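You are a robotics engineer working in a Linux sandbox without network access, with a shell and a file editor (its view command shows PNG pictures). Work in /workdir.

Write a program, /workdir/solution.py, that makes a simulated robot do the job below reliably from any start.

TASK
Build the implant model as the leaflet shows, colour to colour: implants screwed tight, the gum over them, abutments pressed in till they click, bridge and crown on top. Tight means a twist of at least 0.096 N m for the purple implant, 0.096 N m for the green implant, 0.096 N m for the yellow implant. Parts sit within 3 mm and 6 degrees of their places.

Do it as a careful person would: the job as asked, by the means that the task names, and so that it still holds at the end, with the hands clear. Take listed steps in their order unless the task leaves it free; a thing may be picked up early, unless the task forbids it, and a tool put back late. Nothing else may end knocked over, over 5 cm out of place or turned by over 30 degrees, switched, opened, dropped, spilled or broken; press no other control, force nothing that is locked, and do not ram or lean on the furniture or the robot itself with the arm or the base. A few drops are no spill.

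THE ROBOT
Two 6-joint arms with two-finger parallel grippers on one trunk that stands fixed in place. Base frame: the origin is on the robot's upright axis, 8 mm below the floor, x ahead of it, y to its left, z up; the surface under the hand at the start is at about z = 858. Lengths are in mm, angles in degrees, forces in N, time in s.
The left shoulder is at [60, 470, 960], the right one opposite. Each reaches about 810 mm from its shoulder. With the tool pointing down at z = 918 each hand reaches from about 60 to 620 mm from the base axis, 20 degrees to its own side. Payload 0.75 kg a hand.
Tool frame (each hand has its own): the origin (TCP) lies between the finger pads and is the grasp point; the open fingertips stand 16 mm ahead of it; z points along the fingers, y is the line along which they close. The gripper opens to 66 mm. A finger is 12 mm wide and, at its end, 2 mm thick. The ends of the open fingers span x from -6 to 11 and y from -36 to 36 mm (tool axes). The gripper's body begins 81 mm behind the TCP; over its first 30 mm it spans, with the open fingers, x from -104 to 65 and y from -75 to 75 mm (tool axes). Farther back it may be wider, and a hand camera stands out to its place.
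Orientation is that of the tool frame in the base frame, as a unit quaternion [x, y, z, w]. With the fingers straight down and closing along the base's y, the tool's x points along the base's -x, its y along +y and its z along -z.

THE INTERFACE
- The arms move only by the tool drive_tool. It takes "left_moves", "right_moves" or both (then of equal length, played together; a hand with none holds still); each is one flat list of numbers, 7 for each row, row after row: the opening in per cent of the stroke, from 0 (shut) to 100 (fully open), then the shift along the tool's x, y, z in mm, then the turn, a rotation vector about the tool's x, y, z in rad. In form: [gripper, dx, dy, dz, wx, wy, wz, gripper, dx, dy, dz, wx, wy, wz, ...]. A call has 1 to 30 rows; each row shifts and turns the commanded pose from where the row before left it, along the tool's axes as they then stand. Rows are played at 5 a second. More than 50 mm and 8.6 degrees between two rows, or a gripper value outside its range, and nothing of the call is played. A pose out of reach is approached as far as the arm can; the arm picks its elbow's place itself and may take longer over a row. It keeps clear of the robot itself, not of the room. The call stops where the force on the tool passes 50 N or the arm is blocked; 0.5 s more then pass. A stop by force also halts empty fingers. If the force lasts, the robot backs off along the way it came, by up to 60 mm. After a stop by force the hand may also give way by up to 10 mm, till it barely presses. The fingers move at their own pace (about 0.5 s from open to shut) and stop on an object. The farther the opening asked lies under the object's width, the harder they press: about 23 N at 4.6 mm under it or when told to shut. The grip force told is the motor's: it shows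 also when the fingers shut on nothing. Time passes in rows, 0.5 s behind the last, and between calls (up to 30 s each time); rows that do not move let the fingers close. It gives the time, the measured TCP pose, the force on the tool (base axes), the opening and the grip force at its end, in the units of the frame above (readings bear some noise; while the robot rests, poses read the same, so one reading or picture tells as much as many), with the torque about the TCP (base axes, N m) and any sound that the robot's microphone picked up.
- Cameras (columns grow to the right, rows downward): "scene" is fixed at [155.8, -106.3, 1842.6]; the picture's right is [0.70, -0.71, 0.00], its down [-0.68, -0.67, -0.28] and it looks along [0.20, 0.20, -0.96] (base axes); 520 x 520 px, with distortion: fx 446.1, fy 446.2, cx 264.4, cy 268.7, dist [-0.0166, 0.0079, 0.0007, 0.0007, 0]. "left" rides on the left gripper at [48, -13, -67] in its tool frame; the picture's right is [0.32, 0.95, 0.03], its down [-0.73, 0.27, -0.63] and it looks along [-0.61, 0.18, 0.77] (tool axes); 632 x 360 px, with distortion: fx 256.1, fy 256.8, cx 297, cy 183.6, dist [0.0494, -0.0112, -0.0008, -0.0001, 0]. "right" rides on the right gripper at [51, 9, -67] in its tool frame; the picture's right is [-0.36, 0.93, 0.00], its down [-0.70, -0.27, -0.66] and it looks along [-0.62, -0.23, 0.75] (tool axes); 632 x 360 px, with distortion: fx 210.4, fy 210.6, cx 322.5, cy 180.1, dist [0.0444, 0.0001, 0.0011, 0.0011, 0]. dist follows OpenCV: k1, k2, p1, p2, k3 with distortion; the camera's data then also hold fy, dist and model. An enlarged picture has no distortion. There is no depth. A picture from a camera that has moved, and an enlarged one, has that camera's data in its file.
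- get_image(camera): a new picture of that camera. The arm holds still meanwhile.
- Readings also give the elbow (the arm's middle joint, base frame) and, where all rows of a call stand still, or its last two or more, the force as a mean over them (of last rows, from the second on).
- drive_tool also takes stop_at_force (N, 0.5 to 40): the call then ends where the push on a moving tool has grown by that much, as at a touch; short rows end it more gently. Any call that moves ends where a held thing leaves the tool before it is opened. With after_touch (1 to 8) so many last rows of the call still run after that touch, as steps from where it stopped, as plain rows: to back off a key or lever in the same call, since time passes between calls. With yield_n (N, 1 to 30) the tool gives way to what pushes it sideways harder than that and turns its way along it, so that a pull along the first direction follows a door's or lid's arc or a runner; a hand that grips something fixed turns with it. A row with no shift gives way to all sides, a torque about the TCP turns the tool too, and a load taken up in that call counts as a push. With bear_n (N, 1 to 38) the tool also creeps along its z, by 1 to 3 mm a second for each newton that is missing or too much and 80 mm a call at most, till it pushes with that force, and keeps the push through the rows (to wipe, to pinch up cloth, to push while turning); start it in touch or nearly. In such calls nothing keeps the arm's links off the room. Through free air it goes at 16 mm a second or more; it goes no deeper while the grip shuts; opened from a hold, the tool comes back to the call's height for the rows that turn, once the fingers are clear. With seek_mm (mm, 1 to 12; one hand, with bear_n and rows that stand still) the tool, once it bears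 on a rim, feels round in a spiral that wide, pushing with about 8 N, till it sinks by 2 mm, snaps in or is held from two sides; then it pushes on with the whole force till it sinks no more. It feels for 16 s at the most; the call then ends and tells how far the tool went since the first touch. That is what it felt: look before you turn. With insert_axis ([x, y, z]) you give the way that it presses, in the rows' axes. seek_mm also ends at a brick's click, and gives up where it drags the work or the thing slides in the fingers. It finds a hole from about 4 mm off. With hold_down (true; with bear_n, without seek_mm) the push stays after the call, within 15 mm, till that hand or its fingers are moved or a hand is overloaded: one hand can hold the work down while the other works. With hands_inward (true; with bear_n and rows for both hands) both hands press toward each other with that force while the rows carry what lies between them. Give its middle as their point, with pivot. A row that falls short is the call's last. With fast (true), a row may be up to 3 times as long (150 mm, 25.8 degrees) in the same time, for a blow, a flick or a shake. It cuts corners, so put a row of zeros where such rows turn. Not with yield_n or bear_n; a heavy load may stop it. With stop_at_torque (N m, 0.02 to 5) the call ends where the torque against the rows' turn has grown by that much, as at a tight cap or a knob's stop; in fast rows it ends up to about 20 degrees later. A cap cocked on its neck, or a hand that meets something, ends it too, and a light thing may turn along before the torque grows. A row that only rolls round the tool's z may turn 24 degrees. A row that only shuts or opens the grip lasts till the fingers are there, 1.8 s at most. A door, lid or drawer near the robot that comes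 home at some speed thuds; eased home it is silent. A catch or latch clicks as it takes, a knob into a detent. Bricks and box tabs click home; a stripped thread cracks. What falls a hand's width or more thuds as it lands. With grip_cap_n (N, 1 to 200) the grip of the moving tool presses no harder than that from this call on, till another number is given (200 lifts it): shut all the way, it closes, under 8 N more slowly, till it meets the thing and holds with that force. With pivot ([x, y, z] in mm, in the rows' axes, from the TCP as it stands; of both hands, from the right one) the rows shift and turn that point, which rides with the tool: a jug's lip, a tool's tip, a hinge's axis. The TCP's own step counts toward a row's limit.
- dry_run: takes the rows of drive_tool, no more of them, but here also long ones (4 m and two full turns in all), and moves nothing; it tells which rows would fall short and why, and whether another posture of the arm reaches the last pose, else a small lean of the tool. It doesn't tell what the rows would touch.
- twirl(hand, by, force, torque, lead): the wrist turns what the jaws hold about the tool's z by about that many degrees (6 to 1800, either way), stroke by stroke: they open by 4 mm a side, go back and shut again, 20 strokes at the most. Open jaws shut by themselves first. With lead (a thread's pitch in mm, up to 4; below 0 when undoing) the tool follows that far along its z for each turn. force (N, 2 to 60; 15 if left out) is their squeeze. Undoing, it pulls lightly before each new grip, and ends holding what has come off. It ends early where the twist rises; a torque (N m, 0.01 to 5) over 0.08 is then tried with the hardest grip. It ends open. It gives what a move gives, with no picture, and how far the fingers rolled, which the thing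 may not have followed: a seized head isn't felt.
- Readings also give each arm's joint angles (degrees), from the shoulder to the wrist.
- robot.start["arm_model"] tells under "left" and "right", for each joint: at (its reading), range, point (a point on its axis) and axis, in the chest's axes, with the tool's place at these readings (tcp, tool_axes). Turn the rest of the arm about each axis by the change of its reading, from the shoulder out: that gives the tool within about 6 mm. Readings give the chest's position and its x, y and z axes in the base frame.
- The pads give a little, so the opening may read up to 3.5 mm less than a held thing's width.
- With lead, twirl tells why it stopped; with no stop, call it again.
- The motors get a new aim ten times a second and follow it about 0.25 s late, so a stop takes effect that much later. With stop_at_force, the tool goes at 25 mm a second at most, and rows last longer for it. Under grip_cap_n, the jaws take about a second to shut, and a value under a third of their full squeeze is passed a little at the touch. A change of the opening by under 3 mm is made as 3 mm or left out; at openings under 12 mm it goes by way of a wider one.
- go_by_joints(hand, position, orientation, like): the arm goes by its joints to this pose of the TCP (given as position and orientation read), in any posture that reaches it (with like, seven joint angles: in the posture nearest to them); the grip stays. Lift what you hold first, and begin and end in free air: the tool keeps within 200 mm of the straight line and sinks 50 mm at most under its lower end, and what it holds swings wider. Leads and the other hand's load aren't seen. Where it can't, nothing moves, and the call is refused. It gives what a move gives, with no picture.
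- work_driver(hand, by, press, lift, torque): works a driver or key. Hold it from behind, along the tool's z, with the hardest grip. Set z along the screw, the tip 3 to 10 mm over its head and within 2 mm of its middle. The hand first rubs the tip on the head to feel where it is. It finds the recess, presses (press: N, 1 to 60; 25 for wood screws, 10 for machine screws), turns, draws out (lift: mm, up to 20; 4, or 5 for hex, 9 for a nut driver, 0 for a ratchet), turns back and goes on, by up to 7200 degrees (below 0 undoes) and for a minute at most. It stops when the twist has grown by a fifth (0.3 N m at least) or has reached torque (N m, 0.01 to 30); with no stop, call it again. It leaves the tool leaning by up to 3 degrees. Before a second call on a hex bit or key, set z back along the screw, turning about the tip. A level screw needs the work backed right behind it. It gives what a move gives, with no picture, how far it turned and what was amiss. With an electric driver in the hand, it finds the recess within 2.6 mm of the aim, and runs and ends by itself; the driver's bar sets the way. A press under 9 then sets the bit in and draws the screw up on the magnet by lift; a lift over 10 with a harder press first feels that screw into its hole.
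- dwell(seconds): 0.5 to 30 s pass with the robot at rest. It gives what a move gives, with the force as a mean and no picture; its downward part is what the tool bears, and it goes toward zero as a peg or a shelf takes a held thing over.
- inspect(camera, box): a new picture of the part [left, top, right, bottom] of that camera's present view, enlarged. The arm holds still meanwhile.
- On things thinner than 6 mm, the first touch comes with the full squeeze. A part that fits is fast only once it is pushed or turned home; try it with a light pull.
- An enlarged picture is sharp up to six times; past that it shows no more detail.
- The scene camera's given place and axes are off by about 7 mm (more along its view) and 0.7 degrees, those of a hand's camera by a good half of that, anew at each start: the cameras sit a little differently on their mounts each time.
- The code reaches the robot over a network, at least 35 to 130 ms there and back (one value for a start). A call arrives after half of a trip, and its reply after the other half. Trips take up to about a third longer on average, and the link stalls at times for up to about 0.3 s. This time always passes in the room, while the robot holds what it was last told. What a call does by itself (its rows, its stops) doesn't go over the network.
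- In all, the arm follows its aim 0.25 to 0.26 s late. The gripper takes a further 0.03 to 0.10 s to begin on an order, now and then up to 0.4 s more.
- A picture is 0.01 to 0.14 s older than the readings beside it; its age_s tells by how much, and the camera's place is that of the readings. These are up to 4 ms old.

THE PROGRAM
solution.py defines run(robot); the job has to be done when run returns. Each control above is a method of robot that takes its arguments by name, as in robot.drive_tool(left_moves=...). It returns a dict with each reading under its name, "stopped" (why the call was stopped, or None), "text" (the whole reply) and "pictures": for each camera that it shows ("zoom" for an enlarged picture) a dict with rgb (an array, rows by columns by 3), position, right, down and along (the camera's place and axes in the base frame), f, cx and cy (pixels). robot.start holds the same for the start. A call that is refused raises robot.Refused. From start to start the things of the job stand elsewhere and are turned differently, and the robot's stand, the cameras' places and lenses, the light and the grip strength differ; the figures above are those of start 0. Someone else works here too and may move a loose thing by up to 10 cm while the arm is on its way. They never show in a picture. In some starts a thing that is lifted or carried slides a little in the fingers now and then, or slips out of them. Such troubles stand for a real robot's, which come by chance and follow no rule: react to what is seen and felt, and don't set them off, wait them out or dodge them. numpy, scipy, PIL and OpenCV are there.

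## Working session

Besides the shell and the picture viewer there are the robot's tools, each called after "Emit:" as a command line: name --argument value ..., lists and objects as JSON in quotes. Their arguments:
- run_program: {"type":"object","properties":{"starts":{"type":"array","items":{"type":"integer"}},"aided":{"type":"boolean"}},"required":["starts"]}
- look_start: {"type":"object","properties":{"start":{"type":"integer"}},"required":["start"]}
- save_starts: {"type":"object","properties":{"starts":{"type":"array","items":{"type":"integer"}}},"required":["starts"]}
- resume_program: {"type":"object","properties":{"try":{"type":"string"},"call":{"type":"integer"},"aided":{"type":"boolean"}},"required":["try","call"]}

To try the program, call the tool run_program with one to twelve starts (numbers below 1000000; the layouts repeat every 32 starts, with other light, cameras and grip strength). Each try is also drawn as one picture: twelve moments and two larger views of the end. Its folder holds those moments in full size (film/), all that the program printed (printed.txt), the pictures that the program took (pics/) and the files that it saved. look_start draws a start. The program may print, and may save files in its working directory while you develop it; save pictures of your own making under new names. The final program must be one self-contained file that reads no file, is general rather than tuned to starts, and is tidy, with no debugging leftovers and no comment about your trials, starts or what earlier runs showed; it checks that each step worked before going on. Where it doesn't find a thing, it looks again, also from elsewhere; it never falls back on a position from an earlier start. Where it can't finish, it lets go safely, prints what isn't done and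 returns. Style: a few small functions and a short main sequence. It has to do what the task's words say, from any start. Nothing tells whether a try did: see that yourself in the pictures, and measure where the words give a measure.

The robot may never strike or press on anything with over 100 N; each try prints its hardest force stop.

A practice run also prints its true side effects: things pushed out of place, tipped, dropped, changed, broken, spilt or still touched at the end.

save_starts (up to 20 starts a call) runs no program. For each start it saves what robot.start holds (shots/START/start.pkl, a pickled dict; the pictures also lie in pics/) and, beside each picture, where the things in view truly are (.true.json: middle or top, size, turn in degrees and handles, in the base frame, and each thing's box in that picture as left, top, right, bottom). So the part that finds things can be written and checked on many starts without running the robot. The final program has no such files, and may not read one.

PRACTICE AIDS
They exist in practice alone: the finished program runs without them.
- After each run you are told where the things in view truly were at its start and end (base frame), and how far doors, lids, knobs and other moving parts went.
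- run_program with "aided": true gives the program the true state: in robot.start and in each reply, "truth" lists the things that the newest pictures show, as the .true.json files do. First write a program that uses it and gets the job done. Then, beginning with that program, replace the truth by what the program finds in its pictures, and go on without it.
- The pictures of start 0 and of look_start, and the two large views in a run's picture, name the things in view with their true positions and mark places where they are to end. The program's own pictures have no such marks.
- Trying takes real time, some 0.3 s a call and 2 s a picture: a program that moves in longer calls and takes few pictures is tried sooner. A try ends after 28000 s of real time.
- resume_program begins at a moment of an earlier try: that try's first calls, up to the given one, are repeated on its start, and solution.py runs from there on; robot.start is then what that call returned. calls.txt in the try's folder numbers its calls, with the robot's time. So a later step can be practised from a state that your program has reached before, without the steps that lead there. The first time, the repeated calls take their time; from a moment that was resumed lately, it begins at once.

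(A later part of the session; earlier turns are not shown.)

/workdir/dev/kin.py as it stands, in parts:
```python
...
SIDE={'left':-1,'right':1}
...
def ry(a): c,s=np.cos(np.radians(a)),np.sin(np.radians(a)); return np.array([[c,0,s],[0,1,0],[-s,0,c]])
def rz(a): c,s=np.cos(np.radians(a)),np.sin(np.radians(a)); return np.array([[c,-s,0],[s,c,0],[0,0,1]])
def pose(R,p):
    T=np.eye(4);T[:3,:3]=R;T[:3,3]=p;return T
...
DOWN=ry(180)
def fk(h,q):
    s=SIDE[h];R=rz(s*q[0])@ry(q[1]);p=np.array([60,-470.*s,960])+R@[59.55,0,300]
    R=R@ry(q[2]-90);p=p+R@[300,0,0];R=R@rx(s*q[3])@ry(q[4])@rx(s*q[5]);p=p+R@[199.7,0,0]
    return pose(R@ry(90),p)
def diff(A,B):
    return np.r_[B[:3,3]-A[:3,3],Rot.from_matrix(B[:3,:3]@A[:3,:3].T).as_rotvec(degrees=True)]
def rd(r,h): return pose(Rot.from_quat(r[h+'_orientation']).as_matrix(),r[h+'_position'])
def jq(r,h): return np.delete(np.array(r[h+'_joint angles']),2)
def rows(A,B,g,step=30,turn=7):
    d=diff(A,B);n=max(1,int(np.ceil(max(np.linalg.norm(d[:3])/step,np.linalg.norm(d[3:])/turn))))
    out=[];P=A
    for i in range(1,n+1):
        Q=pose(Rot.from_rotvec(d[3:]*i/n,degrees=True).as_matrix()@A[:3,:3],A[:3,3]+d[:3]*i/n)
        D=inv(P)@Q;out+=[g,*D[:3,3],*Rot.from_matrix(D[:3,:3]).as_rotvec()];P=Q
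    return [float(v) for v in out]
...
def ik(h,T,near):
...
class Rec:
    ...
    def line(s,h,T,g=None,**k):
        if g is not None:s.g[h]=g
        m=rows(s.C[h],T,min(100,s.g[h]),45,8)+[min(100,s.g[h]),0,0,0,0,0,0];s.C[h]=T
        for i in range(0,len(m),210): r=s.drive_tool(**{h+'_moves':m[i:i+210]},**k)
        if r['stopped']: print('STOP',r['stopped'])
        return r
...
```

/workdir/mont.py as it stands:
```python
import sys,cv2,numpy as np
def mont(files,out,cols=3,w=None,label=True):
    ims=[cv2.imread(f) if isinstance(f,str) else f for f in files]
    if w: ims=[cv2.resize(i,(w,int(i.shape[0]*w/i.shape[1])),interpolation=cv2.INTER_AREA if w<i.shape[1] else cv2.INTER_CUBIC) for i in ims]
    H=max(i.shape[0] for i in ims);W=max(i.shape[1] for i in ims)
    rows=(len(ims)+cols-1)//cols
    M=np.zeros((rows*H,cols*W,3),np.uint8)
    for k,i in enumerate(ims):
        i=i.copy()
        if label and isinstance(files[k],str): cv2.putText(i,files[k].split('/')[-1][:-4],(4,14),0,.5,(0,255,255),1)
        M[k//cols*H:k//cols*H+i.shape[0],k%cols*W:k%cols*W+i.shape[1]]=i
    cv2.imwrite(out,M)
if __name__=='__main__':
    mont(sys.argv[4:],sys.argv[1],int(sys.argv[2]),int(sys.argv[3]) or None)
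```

Emit:
run_program --starts '[1,6,20,21]' --aided true

```text
start 1: the program ran to its end; ended at 31 s after 40 calls; force stops 0; side effects: none; picture: runs/006_start1/film.png
truly, at the start (base frame, mm): gum mask middle [354.0, -387.0, 865.0], turned -18.0 degrees; single crown middle [406.0, 127.0, 874.0], turned -45.0 degrees; dental bridge middle [409.0, 293.0, 874.0], turned 14.0 degrees; purple implant middle [270.0, 131.0, 868.0], turned -137.0 degrees; green implant middle [328.0, 121.0, 868.0], turned 149.0 degrees; yellow implant middle [462.0, 166.0, 867.0], turned -92.0 degrees; green abutment middle [381.0, -357.0, 867.0], turned -141.0 degrees; yellow abutment middle [471.0, -69.0, 867.0], turned 42.0 degrees; purple abutment middle [298.0, -370.0, 877.0], turned 166.0 degrees; abutment stand middle [382.0, -305.0, 867.0], turned -93.0 degrees; jawbone model middle [353.0, -148.0, 885.0], turned -92.0 degrees; end lamp lower arm middle [626.0, -268.0, 1135.0], turned to 0.0 degrees (shut -30.0, open 30.0); end lamp swivel middle [594.0, -289.0, 903.0], turned to 0.0 degrees (shut -70.0, open 70.0); teaching lamp lower arm middle [671.0, 526.0, 1119.0], turned to 0.0 degrees (shut -30.0, open 30.0); teaching lamp swivel middle [618.0, 504.0, 903.0], turned to -0.0 degrees (shut -70.0, open 70.0); implant stand middle [372.0, 24.0, 875.0], turned -89.0 degrees
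truly, at the end (base frame, mm): gum mask middle [354.0, -387.0, 865.0], turned -18.0 degrees; single crown middle [406.0, 127.0, 874.0], turned -45.0 degrees; dental bridge middle [409.0, 293.0, 874.0], turned 14.0 degrees; purple implant middle [270.0, 131.0, 868.0], turned -137.0 degrees; green implant middle [328.0, 121.0, 868.0], turned 149.0 degrees; yellow implant middle [462.0, 166.0, 867.0], turned -92.0 degrees; green abutment middle [381.0, -357.0, 867.0], turned -141.0 degrees; yellow abutment middle [471.0, -69.0, 867.0], turned 42.0 degrees; jawbone model middle [353.0, -148.0, 885.0], turned -92.0 degrees; abutment stand middle [382.0, -305.0, 867.0], turned -93.0 degrees; implant stand middle [372.0, 24.0, 875.0], turned -89.0 degrees; end lamp swivel middle [594.0, -289.0, 903.0], turned to 0.0 degrees (shut -70.0, open 70.0); implant model leaflet middle [613.0, -13.0, 986.0], turned -95.0 degrees; end lamp lower arm middle [626.0, -268.0, 1135.0], turned to 0.0 degrees (shut -30.0, open 30.0); teaching lamp lower arm middle [671.0, 526.0, 1119.0], turned to 0.0 degrees (shut -30.0, open 30.0); teaching lamp swivel middle [618.0, 504.0, 903.0], turned to -0.0 degrees (shut -70.0, open 70.0)
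truly, parts that move: end lamp lower arm turns from -30 (shut) to 30 (open) degrees: 0 at the start, 0 to 0 on the way, 0 at the end; end lamp swivel turns from -70 (shut) to 70 (open) degrees: 0 at the start, 0 to 0 on the way, 0 at the end; teaching lamp lower arm turns from -30 (shut) to 30 (open) degrees: 0 at the start, 0 to 0 on the way, 0 at the end; teaching lamp swivel turns from -70 (shut) to 70 (open) degrees: -0 at the start, -0 to -0 on the way, -0 at the end
0.07  0.16] [-0.22 -0.22 -0.09 -0.12  0.12 -0.04] [2.0, 1.7, 3.3] [-0.12, 0.12, -0.04]
1 3 [-0.16 -0.51 -0.05 -0.22  0.09 -0.08] [-0.22 -0.52  0.01 -0.12  0.02 -0.14] [-1.6, -2.6, 1.0] [0.16, -0.1, 0.06]
1 0 [-0.07  1.28  0.   -0.41 -0.03  0.09] [-0.02  1.28 -0.09 -0.42  0.02  0.06] [8.0, 9.9, 1.5] [-0.13, 0.1, -0.02]
1 -3 [-0.03  1.52 -0.08 -0.36  0.14  0.24] [-0.02  1.58 -0.09 -0.32  0.22  0.06] [6.5, 6.7, -1.5] [-0.07, -0.01, -0.05]
1 0 [-0.04 -0.6  -0.04 -0.34  0.18  0.17] [-0.02 -0.52 -0.09 -0.32  0.12  0.06] [-1.9, -3.4, 0.3] [0.18, -0.09, 0.02]
2 3 [ 0.05 -0.49 -0.23 -0.43 -0.02  0.41] [-0.02 -0.52 -0.29 -0.32  0.02  0.16] [1.0, 2.0, 5.2] [-0.18, 0.07, -0.03]
2 0 [-0.04 -0.51  0.58 -0.34 -0.06  0.01] [-0.02 -0.52  0.51 -0.32  0.02 -0.04] [-6.9, -10.0, -3.9] [0.17, -0.04, 0.01]
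2 -3 [-0.03 -0.5   0.9  -0.36 -0.14  0.06] [-0.02 -0.52  0.81 -0.32 -0.08 -0.04] [-6.0, -9.2, -5.1] [-0.14, 0.03, -0.03]
2 0 [ 0.   -0.44 -0.03 -0.35 -0.15  0.02] [-0.02 -0.42  0.01 -0.22 -0.08 -0.04] [2.4, 2.9, 5.0] [-0.26, 0.14, 0.01]
3 3 [-0.01 -0.37 -0.   -0.41 -0.13  0.08] [-0.02 -0.42  0.01 -0.42 -0.08  0.06] [-2.2, -3.0, -0.4] [0.08, -0.15, 0.04]
3 0 [ 0.01 -0.37  0.04 -0.16  0.19 -0.02] [-0.02 -0.32  0.01 -0.12  0.22 -0.04] [-2.4, -3.5, -0.3] [0.0, 0.1, -0.03]
3 -3 [-0.03 -0.41  0.11 -0.12 -0.01 -0.15] [-0.02 -0.32  0.01 -0.12  0.12 -0.24] [-0.4, -0.4, 3.1] [-0.14, 0.22, -0.09]
3 0 [-0.02 -0.33 -0.01 -0.25 -0.04 -0.03] [-0.02 -0.32  0.01 -0.32 -0.08 -0.04] [-2.7, -3.0, -0.1] [0.11, -0.2, 0.06]
4 3 [ 0.03 -0.34  0.03 -0.44 -0.27  0.25] [-0.02 -0.32  0.01 -0.42 -0.18  0.16] [-0.9, -2.4, -0.2] [0.15, -0.19, 0.05]
4 0 [-0.02 -0.26 -0.11 -0.49  0.58  0.23] [-0.02 -0.32  0.01 -0.52  0.52  0.16] [-3.5, -3.9, 0.7] [-0.26, 0.13, -0.07]
4 -3 [ 0.01 -0.34  0.03 -0.35  0.7   0.14] [-0.02 -0.32  0.01 -0.32  0.72  0.06] [-5.5, -6.7, -1.7] [-0.21, 0.12, -0.03]
4 0 [ 0.06 -0.32  0.09 -0.54 -0.37  0.16] [ 0.08 -0.32  0.01 -0.52 -0.28  0.06] [0.6, -0.8, 0.8] [0.21, -0.17, 0.04]
5 3 [ 0.05 -0.31  0.05 -0.43 -0.04 -0.24] [ 0.08 -0.32  0.01 -0.42  0.02 -0.24] [-4.8, -5.1, -1.3] [0.19, -0.16, 0.08]
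5 0 [ 0.05 -0.3   0.02 -0.35 -0.02  0.08] [ 0.08 -0.32  0.01 -0.32  0.02  0.06] [0.2, 0.1, 3.1] [-0.11, 0.05, -0.05]
5 -3 [ 0.04 -0.33  0.06 -0.25 -0.06 -0.11] [ 0.08 -0.32  0.01 -0.22  0.02 -0.14] [-2.6, -2.1, 0.8] [-0.09, -0.05, -0.02]
5 0 [ 0.04 -0.36  0.12 -0.42 -0.14 -0.13] [ 0.08 -0.32  0.01 -0.42  0.02 -0.14] [-1.3, -2.6, 0.9] [-0.01, 0.1, 0.03]
23.512499570846558 Mon Jan  4 02:42:01 2027

start 6: the program ran to its end; ended at 30 s after 40 calls; force stops 0; side effects: none; picture: runs/006_start6/film.png
truly, at the start (base frame, mm): gum mask middle [401.0, -402.0, 850.0], turned -24.0 degrees; single crown middle [530.0, 107.0, 859.0], turned 94.0 degrees; dental bridge middle [486.0, 244.0, 859.0], turned -126.0 degrees; purple implant middle [400.0, 3.0, 853.0], turned -83.0 degrees; green implant middle [554.0, -245.0, 854.0], turned 162.0 degrees; yellow implant middle [436.0, 135.0, 853.0], turned -22.0 degrees; green abutment middle [328.0, -246.0, 852.0], turned -145.0 degrees; yellow abutment middle [405.0, -325.0, 858.0], turned 159.0 degrees; purple abutment middle [518.0, -145.0, 852.0], turned -180.0 degrees; abutment stand middle [426.0, -292.0, 853.0], turned -92.0 degrees; implant stand middle [493.0, 29.0, 861.0], turned -112.0 degrees; jawbone model middle [439.0, -130.0, 871.0], turned -100.0 degrees; end lamp lower arm middle [691.0, -288.0, 1120.0], turned to 0.0 degrees (shut -30.0, open 30.0); end lamp swivel middle [657.0, -304.0, 888.0], turned to 0.0 degrees (shut -70.0, open 70.0); implant model leaflet middle [712.0, -13.0, 972.0], turned -94.0 degrees
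truly, at the end (base frame, mm): gum mask middle [401.0, -402.0, 850.0], turned -24.0 degrees; single crown middle [530.0, 107.0, 859.0], turned 94.0 degrees; dental bridge middle [486.0, 244.0, 859.0], turned -126.0 degrees; purple implant middle [400.0, 3.0, 853.0], turned -83.0 degrees; green implant middle [554.0, -245.0, 854.0], turned 162.0 degrees; yellow implant middle [436.0, 135.0, 853.0], turned -22.0 degrees; green abutment middle [328.0, -246.0, 852.0], turned -145.0 degrees; yellow abutment middle [405.0, -325.0, 858.0], turned 159.0 degrees; purple abutment middle [518.0, -145.0, 852.0], turned -180.0 degrees; jawbone model middle [439.0, -130.0, 871.0], turned -100.0 degrees; abutment stand middle [426.0, -292.0, 853.0], turned -92.0 degrees; implant stand middle [493.0, 29.0, 861.0], turned -112.0 degrees; end lamp swivel middle [657.0, -304.0, 888.0], turned to 0.0 degrees (shut -70.0, open 70.0); implant model leaflet middle [712.0, -13.0, 972.0], turned -94.0 degrees; end lamp lower arm middle [691.0, -288.0, 1120.0], turned to 0.0 degrees (shut -30.0, open 30.0)
truly, parts that move: end lamp lower arm turns from -30 (shut) to 30 (open) degrees: 0 at the start, 0 to 0 on the way, 0 at the end; end lamp swivel turns from -70 (shut) to 70 (open) degrees: 0 at the start, 0 to 0 on the way, 0 at the end
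  -0.32  0.14] [-0.06 -0.26  0.21 -0.33 -0.2   0.05] [-6.2, -6.3, -1.2] [0.08, -0.06, -0.04]
1 3 [ 0.07 -0.05 -0.07 -0.35  0.06  0.06] [ 0.04 -0.16  0.01 -0.23 -0.    0.05] [-7.2, -8.6, -0.7] [-0.06, 0.03, 0.05]
1 0 [ 0.13  2.07  0.06 -0.27  0.02  0.18] [ 0.14  2.04  0.01 -0.33 -0.    0.15] [4.4, 4.0, -3.9] [-0.1, 0.02, -0.02]
1 -3 [ 0.2   2.11 -0.02 -0.37  0.19  0.28] [ 0.14  2.14  0.01 -0.23  0.2   0.15] [5.2, 4.1, -2.8] [-0.12, 0.02, -0.04]
1 0 [ 0.19 -0.72  0.08 -0.36 -0.08  0.19] [ 0.24 -0.66  0.01 -0.43 -0.    0.15] [0.7, 0.6, 1.7] [-0.03, -0.12, 0.05]
2 3 [ 0.27 -0.58 -0.37 -0.61  0.08  0.27] [ 0.24 -0.66 -0.29 -0.53  0.1   0.15] [2.3, 0.3, 3.4] [0.14, -0.07, 0.01]
2 0 [ 0.24 -0.54  0.65 -0.39  0.22  0.16] [ 0.24 -0.46  0.51 -0.43  0.3   0.15] [-10.4, -8.6, -3.1] [-0.09, 0.02, -0.06]
2 -3 [ 0.22 -0.27  0.4  -0.32  0.18  0.26] [ 0.24 -0.26  0.41 -0.33  0.3   0.15] [-10.7, -9.9, -5.4] [0.02, -0.04, 0.0]
2 0 [ 0.2  -0.28  0.01 -0.49 -0.23  0.25] [ 0.24 -0.26  0.01 -0.53 -0.2   0.15] [2.7, 2.1, 5.0] [-0.13, 0.25, -0.02]
3 3 [ 0.15  0.26 -0.44 -0.62  0.35  0.07] [ 0.14  0.34 -0.49 -0.63  0.4   0.05] [-11.0, -9.7, -4.9] [0.11, -0.25, 0.0]
3 0 [ 0.19  0.46 -0.76 -0.12  0.57  0.13] [ 0.14  0.44 -0.69 -0.03  0.5   0.05] [-9.6, -9.4, -3.7] [0.18, -0.1, 0.0]
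3 -3 [ 0.19  0.43 -0.61 -0.3   0.29  0.17] [ 0.14  0.44 -0.59 -0.23  0.3   0.05] [5.1, 4.3, 4.5] [-0.09, 0.25, -0.04]
3 0 [ 0.2   0.41 -0.31 -0.46  0.14  0.14] [ 0.14  0.44 -0.29 -0.43  0.2   0.05] [-0.2, 0.6, -0.3] [0.13, -0.21, 0.02]
4 3 [ 0.17  0.34 -0.22 -0.35  0.17  0.2 ] [ 0.14  0.44 -0.29 -0.33  0.3   0.15] [-6.3, -5.6, -2.9] [0.11, -0.22, 0.04]
4 0 [ 0.21  0.37 -0.24 -0.43  0.53  0.24] [ 0.14  0.44 -0.29 -0.43  0.6   0.15] [-1.3, -1.3, -0.4] [-0.18, 0.17, -0.02]
4 -3 [ 0.2   0.44 -0.35 -0.56  0.33  0.25] [ 0.14  0.44 -0.29 -0.53  0.3   0.15] [4.1, 4.4, 3.8] [-0.21, 0.15, -0.05]
4 0 [ 0.18  0.43 -0.35 -0.37  0.09  0.11] [ 0.14  0.44 -0.29 -0.33  0.1   0.05] [-0.7, -1.0, -0.9] [0.13, -0.19, 0.03]
5 3 [ 0.19  0.42 -0.33 -0.32  0.13 -0.47] [ 0.14  0.44 -0.29 -0.33  0.2  -0.45] [2.2, 2.6, 1.5] [-0.13, 0.0, 0.0]
5 0 [ 0.22  0.46 -0.39 -0.43  0.3   0.6 ] [ 0.14  0.44 -0.29 -0.33  0.2   0.55] [1.3, -0.1, 0.1] [0.17, -0.15, 0.01]
5 -3 [ 0.08  0.46 -0.25 -0.35  0.25  0.08] [ 0.14  0.44 -0.19 -0.33  0.2   0.15] [-1.2, -0.7, -1.1] [0.17, -0.16, 0.02]
5 0 [ 0.11  0.38 -0.13 -0.45  0.12 -0.18] [ 0.14  0.44 -0.19 -0.33  0.2  -0.35] [-1.2, -0.3, -1.1] [0.09, -0.21, 0.07]
23.19112467765808 Mon Jan  4 02:41:58 2027

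start 20: the program ran to its end; ended at 28 s after 40 calls; force stops 0; side effects: none; picture: runs/006_start20/film.png
truly, at the start (base frame, mm): gum mask middle [508.0, -283.0, 863.0], turned 11.0 degrees; single crown middle [306.0, 334.0, 872.0], turned 52.0 degrees; dental bridge middle [411.0, 238.0, 872.0], turned 7.0 degrees; purple implant middle [491.0, 86.0, 867.0], turned -59.0 degrees; green implant middle [426.0, 391.0, 867.0], turned -126.0 degrees; yellow implant middle [497.0, 37.0, 866.0], turned 120.0 degrees; green abutment middle [423.0, -230.0, 866.0], turned -52.0 degrees; yellow abutment middle [522.0, -171.0, 866.0], turned -138.0 degrees; purple abutment middle [572.0, -274.0, 870.0], turned 122.0 degrees; abutment stand middle [420.0, -191.0, 866.0], turned -87.0 degrees; implant stand middle [421.0, 133.0, 874.0], turned -87.0 degrees; jawbone model middle [419.0, -36.0, 884.0], turned -84.0 degrees; end lamp lower arm middle [705.0, -120.0, 1133.0], turned to 0.0 degrees (shut -30.0, open 30.0); end lamp swivel middle [676.0, -145.0, 902.0], turned to 0.0 degrees (shut -70.0, open 70.0); implant model leaflet middle [677.0, 106.0, 985.0], turned -95.0 degrees
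truly, at the end (base frame, mm): gum mask middle [508.0, -283.0, 863.0], turned 11.0 degrees; single crown middle [306.0, 334.0, 872.0], turned 52.0 degrees; dental bridge middle [411.0, 238.0, 872.0], turned 7.0 degrees; purple implant middle [491.0, 86.0, 867.0], turned -59.0 degrees; yellow implant middle [497.0, 37.0, 866.0], turned 120.0 degrees; green abutment middle [423.0, -230.0, 866.0], turned -52.0 degrees; yellow abutment middle [522.0, -171.0, 866.0], turned -138.0 degrees; purple abutment middle [572.0, -274.0, 870.0], turned 122.0 degrees; jawbone model middle [419.0, -36.0, 884.0], turned -84.0 degrees; abutment stand middle [420.0, -191.0, 866.0], turned -87.0 degrees; implant stand middle [421.0, 133.0, 874.0], turned -87.0 degrees; end lamp swivel middle [676.0, -145.0, 902.0], turned to 0.0 degrees (shut -70.0, open 70.0); implant model leaflet middle [677.0, 106.0, 985.0], turned -95.0 degrees; end lamp lower arm middle [705.0, -120.0, 1133.0], turned to 0.0 degrees (shut -30.0, open 30.0); teaching lamp lower arm middle [647.0, 673.0, 1118.0], turned to 0.0 degrees (shut -30.0, open 30.0); teaching lamp swivel middle [596.0, 645.0, 902.0], turned to -0.0 degrees (shut -70.0, open 70.0)
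truly, parts that move: end lamp lower arm turns from -30 (shut) to 30 (open) degrees: 0 at the start, 0 to 0 on the way, 0 at the end; end lamp swivel turns from -70 (shut) to 70 (open) degrees: 0 at the start, 0 to 0 on the way, 0 at the end; teaching lamp lower arm turns from -30 (shut) to 30 (open) degrees: 0 at the start, 0 to 0 on the way, 0 at the end; teaching lamp swivel turns from -70 (shut) to 70 (open) degrees: -0 at the start, -0 to -0 on the way, -0 at the end
.27  0.21 -0.16] [-0.23  1.65 -0.09  0.24  0.36 -0.12] [3.1, 4.9, -2.3] [-0.05, 0.07, -0.04]
1 3 [-0.19 -0.46 -0.34  0.3   0.56  0.01] [-0.23 -0.45 -0.29  0.24  0.46 -0.12] [-2.8, -4.6, 1.7] [-0.25, 0.16, -0.03]
1 0 [-0.18  2.4  -0.63  0.22  0.74 -0.14] [-0.13  2.45 -0.69  0.24  0.76 -0.12] [-0.1, 0.0, -6.1] [0.28, -0.14, 0.08]
1 -3 [-0.05  2.02 -0.5   0.12  0.51 -0.  ] [-0.13  2.05 -0.59  0.24  0.56 -0.02] [5.2, 7.1, -0.8] [-0.09, -0.01, 0.0]
1 0 [-0.11 -0.17 -0.51  0.17  0.52 -0.  ] [-0.13 -0.15 -0.69  0.14  0.66 -0.02] [-8.6, -11.3, -3.8] [0.1, -0.13, 0.01]
2 3 [-0.11 -0.24 -0.56  0.29  0.41 -0.01] [-0.13 -0.15 -0.69  0.24  0.56 -0.02] [2.4, 4.2, 5.1] [-0.27, 0.12, -0.05]
2 0 [-0.07 -0.14  0.06  0.1   0.5   0.08] [-0.13 -0.15  0.01  0.24  0.56 -0.02] [-10.0, -13.4, -5.1] [0.01, 0.11, 0.0]
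2 -3 [-0.06 -0.07  0.51  0.06  0.28  0.03] [-0.13 -0.05  0.51  0.14  0.26 -0.02] [-8.7, -10.9, -4.4] [-0.2, 0.21, 0.0]
2 0 [-0.13 -0.04 -0.21  0.18  0.42  0.02] [-0.13 -0.15 -0.09  0.14  0.36 -0.02] [-9.7, -12.9, -5.7] [0.14, -0.23, 0.03]
3 3 [-0.04 -0.08 -0.1  -0.07  0.34  0.09] [-0.13 -0.15 -0.09 -0.06  0.46 -0.02] [-6.4, -6.4, -2.4] [-0.09, -0.01, 0.0]
3 0 [-0.09 -0.15 -0.03  0.26  0.26 -0.05] [-0.13 -0.15 -0.09  0.24  0.36 -0.02] [-10.3, -13.5, -6.4] [0.24, -0.11, 0.06]
3 -3 [-0.09 -0.12 -0.07  0.31  0.27 -0.05] [-0.13 -0.15 -0.09  0.34  0.36 -0.12] [-3.8, -5.4, -1.0] [0.05, 0.06, 0.04]
3 0 [-0.07 -0.11 -0.06 -0.24  0.13 -0.01] [-0.13 -0.15 -0.09 -0.16  0.16 -0.02] [-1.9, -3.1, 0.0] [0.0, -0.11, 0.04]
4 3 [-0.05 -0.21  0.1   0.04 -0.27 -0.24] [-0.13 -0.15 -0.09  0.14 -0.04 -0.32] [-0.9, -0.4, 0.4] [0.19, -0.2, 0.0]
4 0 [-0.09 -0.19 -0.18  0.19  0.7  -0.09] [-0.13 -0.05 -0.39  0.24  0.86 -0.12] [-6.1, -9.5, -2.0] [-0.23, 0.14, -0.02]
4 -3 [-0.07  0.07 -0.71  0.06  0.92 -0.08] [-0.13 -0.05 -0.59  0.14  0.76 -0.12] [-1.2, -0.9, 1.5] [-0.16, 0.21, -0.01]
4 0 [-0.1  -0.03 -0.52  0.24  0.14 -0.07] [-0.13 -0.05 -0.49  0.24  0.16 -0.12] [3.8, 4.0, 3.1] [0.17, -0.23, 0.01]
5 3 [-0.1  -0.11 -0.2   0.24  0.11 -0.16] [-0.13 -0.05 -0.39  0.24  0.26 -0.22] [1.5, 0.6, 2.1] [0.05, 0.02, 0.04]
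5 0 [-0.09 -0.07 -0.27  0.06  0.28  0.29] [-0.13 -0.05 -0.39  0.14  0.36  0.18] [-4.1, -7.1, -2.0] [0.18, -0.2, 0.0]
5 -3 [-0.06 -0.11  0.15  0.14  0.06  0.1 ] [-0.03 -0.05  0.01  0.14  0.16  0.08] [0.6, 1.2, 1.2] [0.03, -0.08, 0.0]
5 0 [-0.04 -0.06  0.04  0.11  0.27 -0.09] [-0.03 -0.05  0.01  0.14  0.26 -0.22] [-0.2, -0.5, 2.1] [-0.26, 0.1, -0.03]
21.617424249649048 Mon Jan  4 02:41:56 2027

start 21: the program ran to its end; ended at 32 s after 40 calls; force stops 0; side effects: none; picture: runs/006_start21/film.png
truly, at the start (base frame, mm): gum mask middle [372.0, -344.0, 857.0], turned 6.0 degrees; single crown middle [636.0, 252.0, 866.0], turned -11.0 degrees; dental bridge middle [538.0, 179.0, 866.0], turned 65.0 degrees; purple implant middle [403.0, 156.0, 860.0], turned -54.0 degrees; green implant middle [508.0, 307.0, 861.0], turned -64.0 degrees; yellow implant middle [530.0, -1.0, 860.0], turned 56.0 degrees; green abutment middle [506.0, -167.0, 859.0], turned 164.0 degrees; yellow abutment middle [363.0, -11.0, 865.0], turned -40.0 degrees; purple abutment middle [522.0, -300.0, 859.0], turned -90.0 degrees; implant stand middle [457.0, 81.0, 874.0], turned -21.0 degrees; jawbone model middle [414.0, -84.0, 878.0], turned -104.0 degrees; abutment stand middle [394.0, -257.0, 860.0], turned -85.0 degrees; end lamp lower arm middle [660.0, -251.0, 1127.0], turned to 0.0 degrees (shut -30.0, open 30.0); implant model leaflet middle [688.0, -20.0, 980.0], turned -107.0 degrees; end lamp swivel middle [625.0, -266.0, 896.0], turned to 0.0 degrees (shut -70.0, open 70.0)
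truly, at the end (base frame, mm): gum mask middle [372.0, -344.0, 857.0], turned 6.0 degrees; single crown middle [636.0, 252.0, 866.0], turned -11.0 degrees; dental bridge middle [538.0, 179.0, 866.0], turned 65.0 degrees; purple implant middle [403.0, 156.0, 860.0], turned -54.0 degrees; green implant middle [508.0, 307.0, 861.0], turned -64.0 degrees; yellow implant middle [530.0, -1.0, 860.0], turned 56.0 degrees; green abutment middle [506.0, -167.0, 859.0], turned 164.0 degrees; yellow abutment middle [363.0, -11.0, 865.0], turned -40.0 degrees; purple abutment middle [522.0, -300.0, 859.0], turned -90.0 degrees; jawbone model middle [414.0, -84.0, 878.0], turned -104.0 degrees; abutment stand middle [394.0, -257.0, 860.0], turned -85.0 degrees; implant stand middle [457.0, 81.0, 874.0], turned -21.0 degrees; end lamp swivel middle [625.0, -266.0, 896.0], turned to 0.0 degrees (shut -70.0, open 70.0); implant model leaflet middle [688.0, -20.0, 980.0], turned -107.0 degrees; end lamp lower arm middle [660.0, -251.0, 1127.0], turned to 0.0 degrees (shut -30.0, open 30.0)
truly, parts that move: end lamp lower arm turns from -30 (shut) to 30 (open) degrees: 0 at the start, 0 to 0 on the way, 0 at the end; end lamp swivel turns from -70 (shut) to 70 (open) degrees: 0 at the start, 0 to 0 on the way, 0 at the end
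 0.01  0.33  0.13] [-0.25  1.07 -0.22  0.02  0.22  0.03] [8.8, 9.9, 2.0] [-0.12, 0.15, -0.02]
1 3 [-0.04 -0.69  0.01  0.15 -0.02  0.07] [-0.05 -0.63 -0.12  0.22  0.12  0.03] [-1.2, -1.3, 3.1] [-0.12, 0.0, 0.0]
1 0 [-0.05  1.71 -0.09  0.07  0.28  0.12] [-0.05  1.77 -0.12  0.12  0.32  0.03] [1.3, -0.1, -5.9] [0.27, -0.16, 0.07]
1 -3 [-0.05  1.65 -0.1   0.01  0.34  0.13] [-0.05  1.57 -0.12  0.12  0.32  0.03] [3.8, 5.0, -3.0] [-0.01, 0.11, -0.03]
1 0 [-0.09 -0.61 -0.02  0.1   0.25  0.04] [-0.05 -0.63 -0.12  0.12  0.32  0.03] [-1.4, -1.3, 3.2] [-0.27, 0.23, -0.04]
2 3 [-0.05 -0.35 -0.63  0.15  0.12  0.03] [-0.05 -0.23 -0.82  0.22  0.32  0.03] [2.3, 2.4, 3.6] [-0.01, -0.11, 0.02]
2 0 [-0.07 -0.28  0.2   0.09  0.19  0.09] [-0.05 -0.23  0.18  0.12  0.32  0.03] [-9.1, -10.3, -3.8] [0.14, -0.05, 0.02]
2 -3 [-0.07 -0.25  0.44  0.18  0.22  0.11] [-0.05 -0.23  0.38  0.22  0.22  0.03] [-7.3, -9.5, -4.1] [-0.2, 0.03, -0.06]
2 0 [-0.05 -0.25 -0.86  0.18  0.3   0.02] [-0.05 -0.23 -0.82  0.12  0.32  0.03] [0.9, 2.1, 3.0] [0.15, -0.11, 0.02]
3 3 [-0.04 -0.28 -0.45  0.07  0.26 -0.02] [-0.05 -0.23 -0.52  0.12  0.32 -0.07] [-2.0, -2.7, 0.0] [0.16, -0.23, -0.03]
3 0 [-0.02 -0.25 -0.49  0.35  0.27 -0.06] [-0.05 -0.23 -0.52  0.42  0.32 -0.07] [2.0, 2.2, 3.8] [-0.11, 0.26, -0.03]
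3 -3 [-0.04 -0.26 -0.36  0.34  0.2  -0.  ] [-0.05 -0.23 -0.42  0.42  0.22 -0.07] [1.5, 1.7, 3.2] [0.03, 0.09, -0.02]
3 0 [-0.01 -0.25 -0.36 -0.07  0.23  0.02] [-0.05 -0.23 -0.32  0.02  0.22 -0.07] [2.3, 4.0, 4.1] [-0.3, 0.1, -0.05]
4 3 [ 0.01 -0.26 -0.29  0.07 -0.21  0.02] [-0.05 -0.23 -0.32  0.22 -0.18 -0.07] [-1.1, -2.1, 0.6] [0.18, -0.25, 0.03]
4 0 [-0.03 -0.21 -0.26  0.26  0.24 -0.03] [-0.05 -0.13 -0.42  0.32  0.32 -0.07] [-1.8, -3.5, -0.4] [-0.02, -0.02, 0.0]
4 -3 [-0.04 -0.17 -0.32  0.18  0.88  0.04] [-0.05 -0.13 -0.42  0.22  0.92 -0.07] [-6.0, -8.2, -2.2] [-0.27, 0.21, -0.06]
4 0 [-0.07 -0.15 -0.36  0.18  0.03 -0.06] [-0.05 -0.13 -0.42  0.12  0.02 -0.07] [-2.6, -3.9, -1.9] [0.16, -0.25, 0.03]
5 3 [-0.04 -0.09 -0.28  0.12  0.35 -0.37] [-0.05 -0.03 -0.42  0.12  0.42 -0.47] [-8.3, -9.2, -3.5] [0.11, -0.11, 0.07]
5 0 [-0.03 -0.16 -0.16  0.15  0.2   0.33] [-0.05 -0.03 -0.42  0.22  0.42  0.23] [0.6, -1.0, 1.0] [-0.13, 0.15, -0.05]
5 -3 [-0.04 -0.13 -0.22  0.15  0.3   0.17] [-0.05 -0.03 -0.42  0.22  0.42  0.13] [-1.9, -1.9, 1.3] [-0.02, 0.11, -0.1]
5 0 [-0.06 -0.11 -0.27  0.18  0.23 -0.04] [-0.05 -0.03 -0.42  0.22  0.32 -0.07] [2.3, 3.0, 4.1] [-0.22, 0.24, -0.03]
24.26626229286194 Mon Jan  4 02:42:03 2027
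```

```bash
cd /workdir
python3 mont.py tmp/a.png 2 0 $(for s in 1 6 20 21; do ls runs/006_start$s/pics/*zoom.png | head -1; done); cat $(ls runs/006_start1/pics/*zoom.json | head -1)
cat > solution.py <<'E'
import sys; sys.path.insert(0,'/workdir/dev')
from kin import *
def run(robot):
    sys.stdout=open('out.txt','w',buffering=1)
    t0=time.time();R=Rec(robot)
    T={t['name']:t for t in robot.start['truth']};j=np.array(T['jawbone model']['centre'])
    R.line('left',pose(DOWN,[300,400,1120]))
    h='right'
    Rm=rz(10)@ry(-12)@DOWN
    P=pose(Rm,j+[0,-20,28]-Rm@[10,0,95])
    R.line(h,pose(Rm,[*P[:2,3],1080]));r=R.line(h,P)
    q0=ik(h,P,jq(r,h));print(q0)
    def show(t,r,pic=False):
        print(t,ik(h,rd(r,h),q0)-q0,diff(P,rd(r,h))[:3],r[h+'_contact_force'])
        if pic: R.tag=t;R.inspect(camera=h,box=[110,0,510,228])
    Z=[100,0,0,0,0,0,0]
    def path(qs):
        m=[];A=P
        for q in qs:
            B=fk(h,q);m+=rows(A,B,100,50,8.5);A=B
        return R.drive_tool(right_moves=m)
    for name,dz in(('up',-30),('down',30)):
        R.line(h,pose(Rm,P[:3,3]+[10,10,dz]));show(name,R.line(h,P),1)
        for i in range(3): show(' zero5',R.drive_tool(right_moves=Z*5))
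        show(' dwell',R.dwell(seconds=3),1)
        for i in range(3): show(' tiny',R.drive_tool(right_moves=[100,0,0,.2,0,0,0,100,0,0,-.2,0,0,0]*3))
        for i in range(3): show(' roll',R.drive_tool(right_moves=[100,0,0,0,0,0,.02,100,0,0,0,0,0,-.02]*3),i==2)
    for rep in range(2):
      for name,dz in(('up',-30),('down',30)):
        R.line(h,pose(Rm,P[:3,3]+[10-20*rep,10,dz]));show(name,R.line(h,P),1)
        a=np.array([.4,2,.9,.6,.9,.6]);n=12
        show(' dither',path([q0+a*(-1)**i*(1-i/n) for i in range(n+1) for _ in range(2)]),1)
        show(' zero5',R.drive_tool(right_moves=Z*5))
    print(time.time()-t0)
E
```

```text
{"position": [278.9, -171.2, 1066.5], "right": [0.1, 0.9817, 0.162], "down": [0.5902, -0.1896, 0.7846], "along": [0.8011, 0.0171, -0.5984], "f": 393.1, "cx": 323.5, "cy": 285.9, "age_s": 0.039}
```

View /workdir/tmp/a.png

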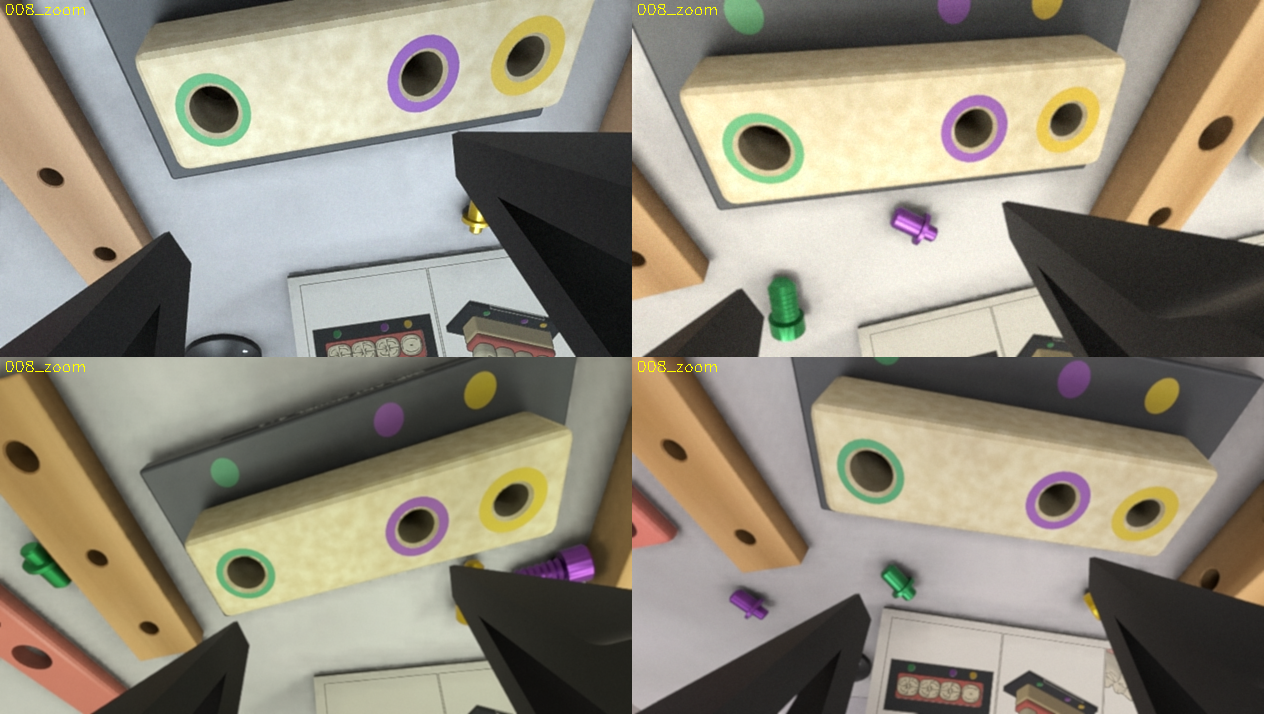

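Emit:
run_program --starts '[20]' --aided true

```text
start 20: the program ran to its end; ended at 83 s after 57 calls; force stops 0; side effects: none; picture: runs/007_start20/film.png
truly, at the start (base frame, mm): gum mask middle [508.0, -283.0, 863.0], turned 11.0 degrees; single crown middle [306.0, 334.0, 872.0], turned 52.0 degrees; dental bridge middle [411.0, 238.0, 872.0], turned 7.0 degrees; purple implant middle [491.0, 86.0, 867.0], turned -59.0 degrees; green implant middle [426.0, 391.0, 867.0], turned -126.0 degrees; yellow implant middle [497.0, 37.0, 866.0], turned 120.0 degrees; green abutment middle [423.0, -230.0, 866.0], turned -52.0 degrees; yellow abutment middle [522.0, -171.0, 866.0], turned -138.0 degrees; purple abutment middle [572.0, -274.0, 870.0], turned 122.0 degrees; abutment stand middle [420.0, -191.0, 866.0], turned -87.0 degrees; implant stand middle [421.0, 133.0, 874.0], turned -87.0 degrees; jawbone model middle [419.0, -36.0, 884.0], turned -84.0 degrees; end lamp lower arm middle [705.0, -120.0, 1133.0], turned to 0.0 degrees (shut -30.0, open 30.0); end lamp swivel middle [676.0, -145.0, 902.0], turned to 0.0 degrees (shut -70.0, open 70.0); implant model leaflet middle [677.0, 106.0, 985.0], turned -95.0 degrees
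truly, at the end (base frame, mm): gum mask middle [508.0, -283.0, 863.0], turned 11.0 degrees; single crown middle [306.0, 334.0, 872.0], turned 52.0 degrees; dental bridge middle [411.0, 238.0, 872.0], turned 7.0 degrees; purple implant middle [491.0, 86.0, 867.0], turned -59.0 degrees; yellow implant middle [497.0, 37.0, 866.0], turned 120.0 degrees; green abutment middle [423.0, -230.0, 866.0], turned -52.0 degrees; yellow abutment middle [522.0, -171.0, 866.0], turned -138.0 degrees; purple abutment middle [572.0, -274.0, 870.0], turned 122.0 degrees; jawbone model middle [419.0, -36.0, 884.0], turned -84.0 degrees; abutment stand middle [420.0, -191.0, 866.0], turned -87.0 degrees; implant stand middle [421.0, 133.0, 874.0], turned -87.0 degrees; end lamp swivel middle [676.0, -145.0, 902.0], turned to 0.0 degrees (shut -70.0, open 70.0); implant model leaflet middle [677.0, 106.0, 985.0], turned -95.0 degrees; end lamp lower arm middle [705.0, -120.0, 1133.0], turned to 0.0 degrees (shut -30.0, open 30.0); teaching lamp lower arm middle [647.0, 673.0, 1118.0], turned to 0.0 degrees (shut -30.0, open 30.0); teaching lamp swivel middle [596.0, 645.0, 902.0], turned to -0.0 degrees (shut -70.0, open 70.0)
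truly, parts that move: end lamp lower arm turns from -30 (shut) to 30 (open) degrees: 0 at the start, 0 to 0 on the way, 0 at the end; end lamp swivel turns from -70 (shut) to 70 (open) degrees: 0 at the start, 0 to 0 on the way, 0 at the end; teaching lamp lower arm turns from -30 (shut) to 30 (open) degrees: 0 at the start, 0 to 0 on the way, 0 at the end; teaching lamp swivel turns from -70 (shut) to 70 (open) degrees: -0 at the start, -0 to -0 on the way, -0 at the end
```

```bash
cd /workdir; cat runs/007_start20/out.txt
```

```text
[52.73 32.05 54.19 -8.14 84.94 42.82]
up [-0.26  1.87 -0.23  0.09 -0.01  0.06] [  2.82   0.23 -16.4 ] [7.4, 9.7, -0.1]
 zero5 [-0.26  1.87 -0.23  0.09 -0.01  0.06] [  2.82   0.23 -16.4 ] [8.4, 9.7, -0.6]
 zero5 [-0.26  1.87 -0.23  0.09 -0.01  0.06] [  2.82   0.23 -16.4 ] [7.4, 10.3, -1.0]
 zero5 [-0.26  1.87 -0.23  0.09 -0.01  0.06] [  2.82   0.23 -16.4 ] [8.6, 10.8, -1.3]
 dwell [-0.26  1.87 -0.25  0.09  0.01  0.06] [  2.82   0.23 -16.3 ] [8.3, 9.5, -1.3]
 tiny [-0.16  1.85 -0.19  0.18  0.05 -0.08] [  1.72   0.73 -16.5 ] [3.6, 1.5, -3.7]
 tiny [-0.17  1.85 -0.4   0.18  0.26  0.  ] [  1.72   0.63 -15.4 ] [12.9, 16.0, 3.3]
 tiny [-0.17  1.85 -0.4   0.18  0.26  0.  ] [  1.72   0.63 -15.4 ] [10.7, 14.3, 3.1]
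 roll [-0.13  1.76 -0.16 -0.    0.31  0.28] [  1.32  -0.27 -15.8 ] [-1.2, -1.8, -5.5]
 roll [-0.12  1.7  -0.09  0.01  0.29  0.18] [  1.12  -0.37 -15.6 ] [-1.8, -3.1, -6.7]
 roll [-0.09  1.71 -0.08 -0.01  0.28  0.33] [  0.92  -0.17 -15.8 ] [-1.2, -2.1, -5.6]
down [-0.02  2.34 -1.36 -0.05  1.16 -0.05] [  1.42   1.23 -14.8 ] [13.6, 17.0, 3.8]
 zero5 [-0.02  2.31 -1.3  -0.05  1.13 -0.06] [  1.42   1.13 -14.9 ] [14.0, 17.0, 4.8]
 zero5 [-0.02  2.31 -1.3  -0.05  1.13 -0.06] [  1.42   1.13 -14.9 ] [12.5, 17.9, 5.3]
 zero5 [-0.02  2.31 -1.3  -0.05  1.13 -0.06] [  1.42   1.13 -14.9 ] [13.5, 17.4, 5.0]
 dwell [-0.02  2.31 -1.3  -0.05  1.13 -0.06] [  1.42   1.13 -14.9 ] [13.8, 17.2, 4.6]
 tiny [ 0.01  2.22 -1.06 -0.06  0.98 -0.01] [  1.02   1.03 -15.3 ] [9.9, 12.0, 2.2]
 tiny [ 0.01  2.22 -1.06 -0.06  0.98 -0.01] [  1.02   1.03 -15.3 ] [10.0, 12.5, 2.9]
 tiny [ 0.01  2.22 -1.08 -0.06  1.   -0.01] [  1.02   1.03 -15.2 ] [9.7, 13.7, 3.5]
 roll [-0.    2.   -0.5   0.06  0.34  0.4 ] [  0.92   1.53 -16.2 ] [12.5, 16.0, 3.8]
 roll [ 0.02  1.87 -0.33 -0.09  0.29  0.31] [  0.92   0.93 -15.9 ] [11.0, 14.5, 3.6]
 roll [-0.    1.58  0.22  0.07  0.03  0.33] [  0.02   0.33 -16.2 ] [4.6, 6.2, -2.4]
up [-0.11  1.64  0.21  0.01 -0.12  0.  ] [  1.32   0.03 -16.6 ] [7.1, 10.5, -1.0]
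 dither [ 0.01  0.49 -0.05 -0.15  0.08  0.11] [ 0.52 -0.07 -4.3 ] [-3.0, -2.9, -1.8]
 zero5 [ 0.01  0.49 -0.05 -0.15  0.08  0.11] [ 0.52 -0.07 -4.3 ] [-0.9, -1.5, -2.0]
down [ 0.01  2.3  -1.13 -0.13  0.88 -0.22] [  1.52   1.43 -15.6 ] [14.3, 17.2, 4.4]
 dither [-0.01  0.66 -0.06  0.13  0.31 -0.02] [-0.48 -0.07 -6.1 ] [3.0, 2.5, 0.4]
 zero5 [-0.01  0.66 -0.06  0.13  0.31 -0.02] [-0.48 -0.07 -6.1 ] [0.7, 2.0, 1.2]
up [ 0.36  0.57  0.19 -0.02 -0.03  0.39] [-2.58  2.13 -6.4 ] [-7.6, -8.1, -5.4]
 dither [ 0.07  1.05 -0.01  0.14  0.19 -0.14] [ -0.78   0.83 -10.  ] [4.2, 5.3, 1.8]
 zero5 [ 0.07  1.05 -0.01  0.14  0.19 -0.14] [ -0.78   0.83 -10.  ] [4.4, 5.7, 0.6]
down [ 0.24  0.99  0.45  0.02 -0.26  0.21] [ -1.68   1.63 -11.8 ] [9.8, 14.1, 4.0]
 dither [-0.07  1.   -0.46  0.2   0.28  0.02] [ 0.72  0.93 -7.  ] [9.3, 12.2, 4.3]
 zero5 [-0.08  0.97 -0.4   0.2   0.25  0.02] [ 0.72  0.83 -7.1 ] [8.3, 11.3, 4.9]
56.138956785202026
```

```bash
cd /workdir; cat >> dev/kin.py <<'E'
def proj(p,X):
    Rc=np.array([p['right'],p['down'],p['along']]);Y=(np.atleast_2d(X)-p['position'])@Rc.T
    return Y[:,:2]/Y[:,2:]*p['f']+[p['cx'],p['cy']]
def zoom(R,cam,p,X,rad):
    u=proj(p,X)[0];H,W=p['rgb'].shape[:2];a=rad*p['f']/((np.array(X)-p['position'])@p['along']);a=min(max(a,H/12),H/2);b=a*W/H
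    u=np.clip(u,[b,a],[W-b,H-a])
    return R.inspect(camera=cam,box=[int(round(v)) for v in(u[0]-b,u[1]-a,u[0]+b,u[1]+a)])
def jmove(R,h,q1,g=None):
    q0=ik(h,R.C[h],jq(R.r,h));n=int(np.abs(q1-q0).max()/4)+1;m=[];A=R.C[h]
    if g is not None:R.g[h]=g
    for i in range(1,n+1):
        B=fk(h,q0+(q1-q0)*i/n);m+=rows(A,B,min(100,R.g[h]),45,8);A=B
    R.C[h]=A
    for i in range(0,len(m),210): r=R.drive_tool(**{h+'_moves':m[i:i+210]})
    if r['stopped']: print('STOP',r['stopped'])
    return r
E
cat > solution.py <<'E'
import sys; sys.path.insert(0,'/workdir/dev')
from kin import *
PARK=np.array([85,-12,100,0,92,0.])
def run(robot):
    sys.stdout=open('out.txt','w',buffering=1)
    t0=time.time();R=Rec(robot)
    for h in SIDE: jmove(R,h,PARK)
    R.tag='scene';r=R.get_image(camera='scene');S=r['pictures']['scene']
    T={t['name']:t for t in robot.start.get('truth',[])};T.update({t['name']:t for t in r['truth']})
    for k,t in T.items():
        if 'lamp' in k or 'stand' in k: continue
        R.tag='scene '+k;zoom(R,'scene',S,t['centre'],max(t['size'])*.6)
    j=np.array(T['jawbone model']['centre'])
    for y in (-330,-110,110,330):
        R.tag='tile';zoom(R,'scene',S,j+[30,y+60,-20],210)
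    for h in SIDE:
        sh=np.array([60,-470*SIDE[h]])
        for k,t in T.items():
            if 'lamp' in k or 'stand' in k or 'leaf' in k or 'jaw' in k: continue
            c=np.array(t['centre']);d=c[:2]-sh
            if (c[1]>0)!=(h=='left') or c[0]>j[0]+110: continue
            tl=np.degrees(np.arcsin(np.clip((np.linalg.norm(d)-540)/200,0,1)))
            Rm=rz(np.degrees(np.arctan2(d[1],d[0])))@ry(-tl)@DOWN
            P=pose(Rm,c-Rm[:,2]*75);U=pose(Rm,c-Rm[:,2]*130-[*(d/np.linalg.norm(d)*20),0])
            jmove(R,h,ik(h,U,PARK));R.line(h,P)
            R.tag=h+' '+k;p=R.get_image(camera=h)['pictures'][h];zoom(R,h,p,c,max(t['size'])*.6+20)
            R.line(h,U)
        jmove(R,h,ik(h,pose(ry(15)@DOWN,[j[0],-440*SIDE[h],1020]),PARK))
        p=R.get_image(camera=h)['pictures'][h];M=rd(R.r,h)
        for g in (100,60,25):
            R.line(h,R.C[h],g);R.tag=f'finger {h} {g}';R.get_image(camera=h)
            for s in (-1,1): zoom(R,h,p,(M@[0,s*g*.33,10,1])[:3],18)
        jmove(R,h,PARK,100)
    h='left'
    for q in ([40,-10,100,0,20,0],[40,-10,100,0,20,90]):
        jmove(R,h,np.array(q,float));R.tag='gripper';zoom(R,'scene',S,(rd(R.r,h)@[0,0,-90,1])[:3],150)
    print(time.time()-t0)
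E
```

```text
(no output)
```

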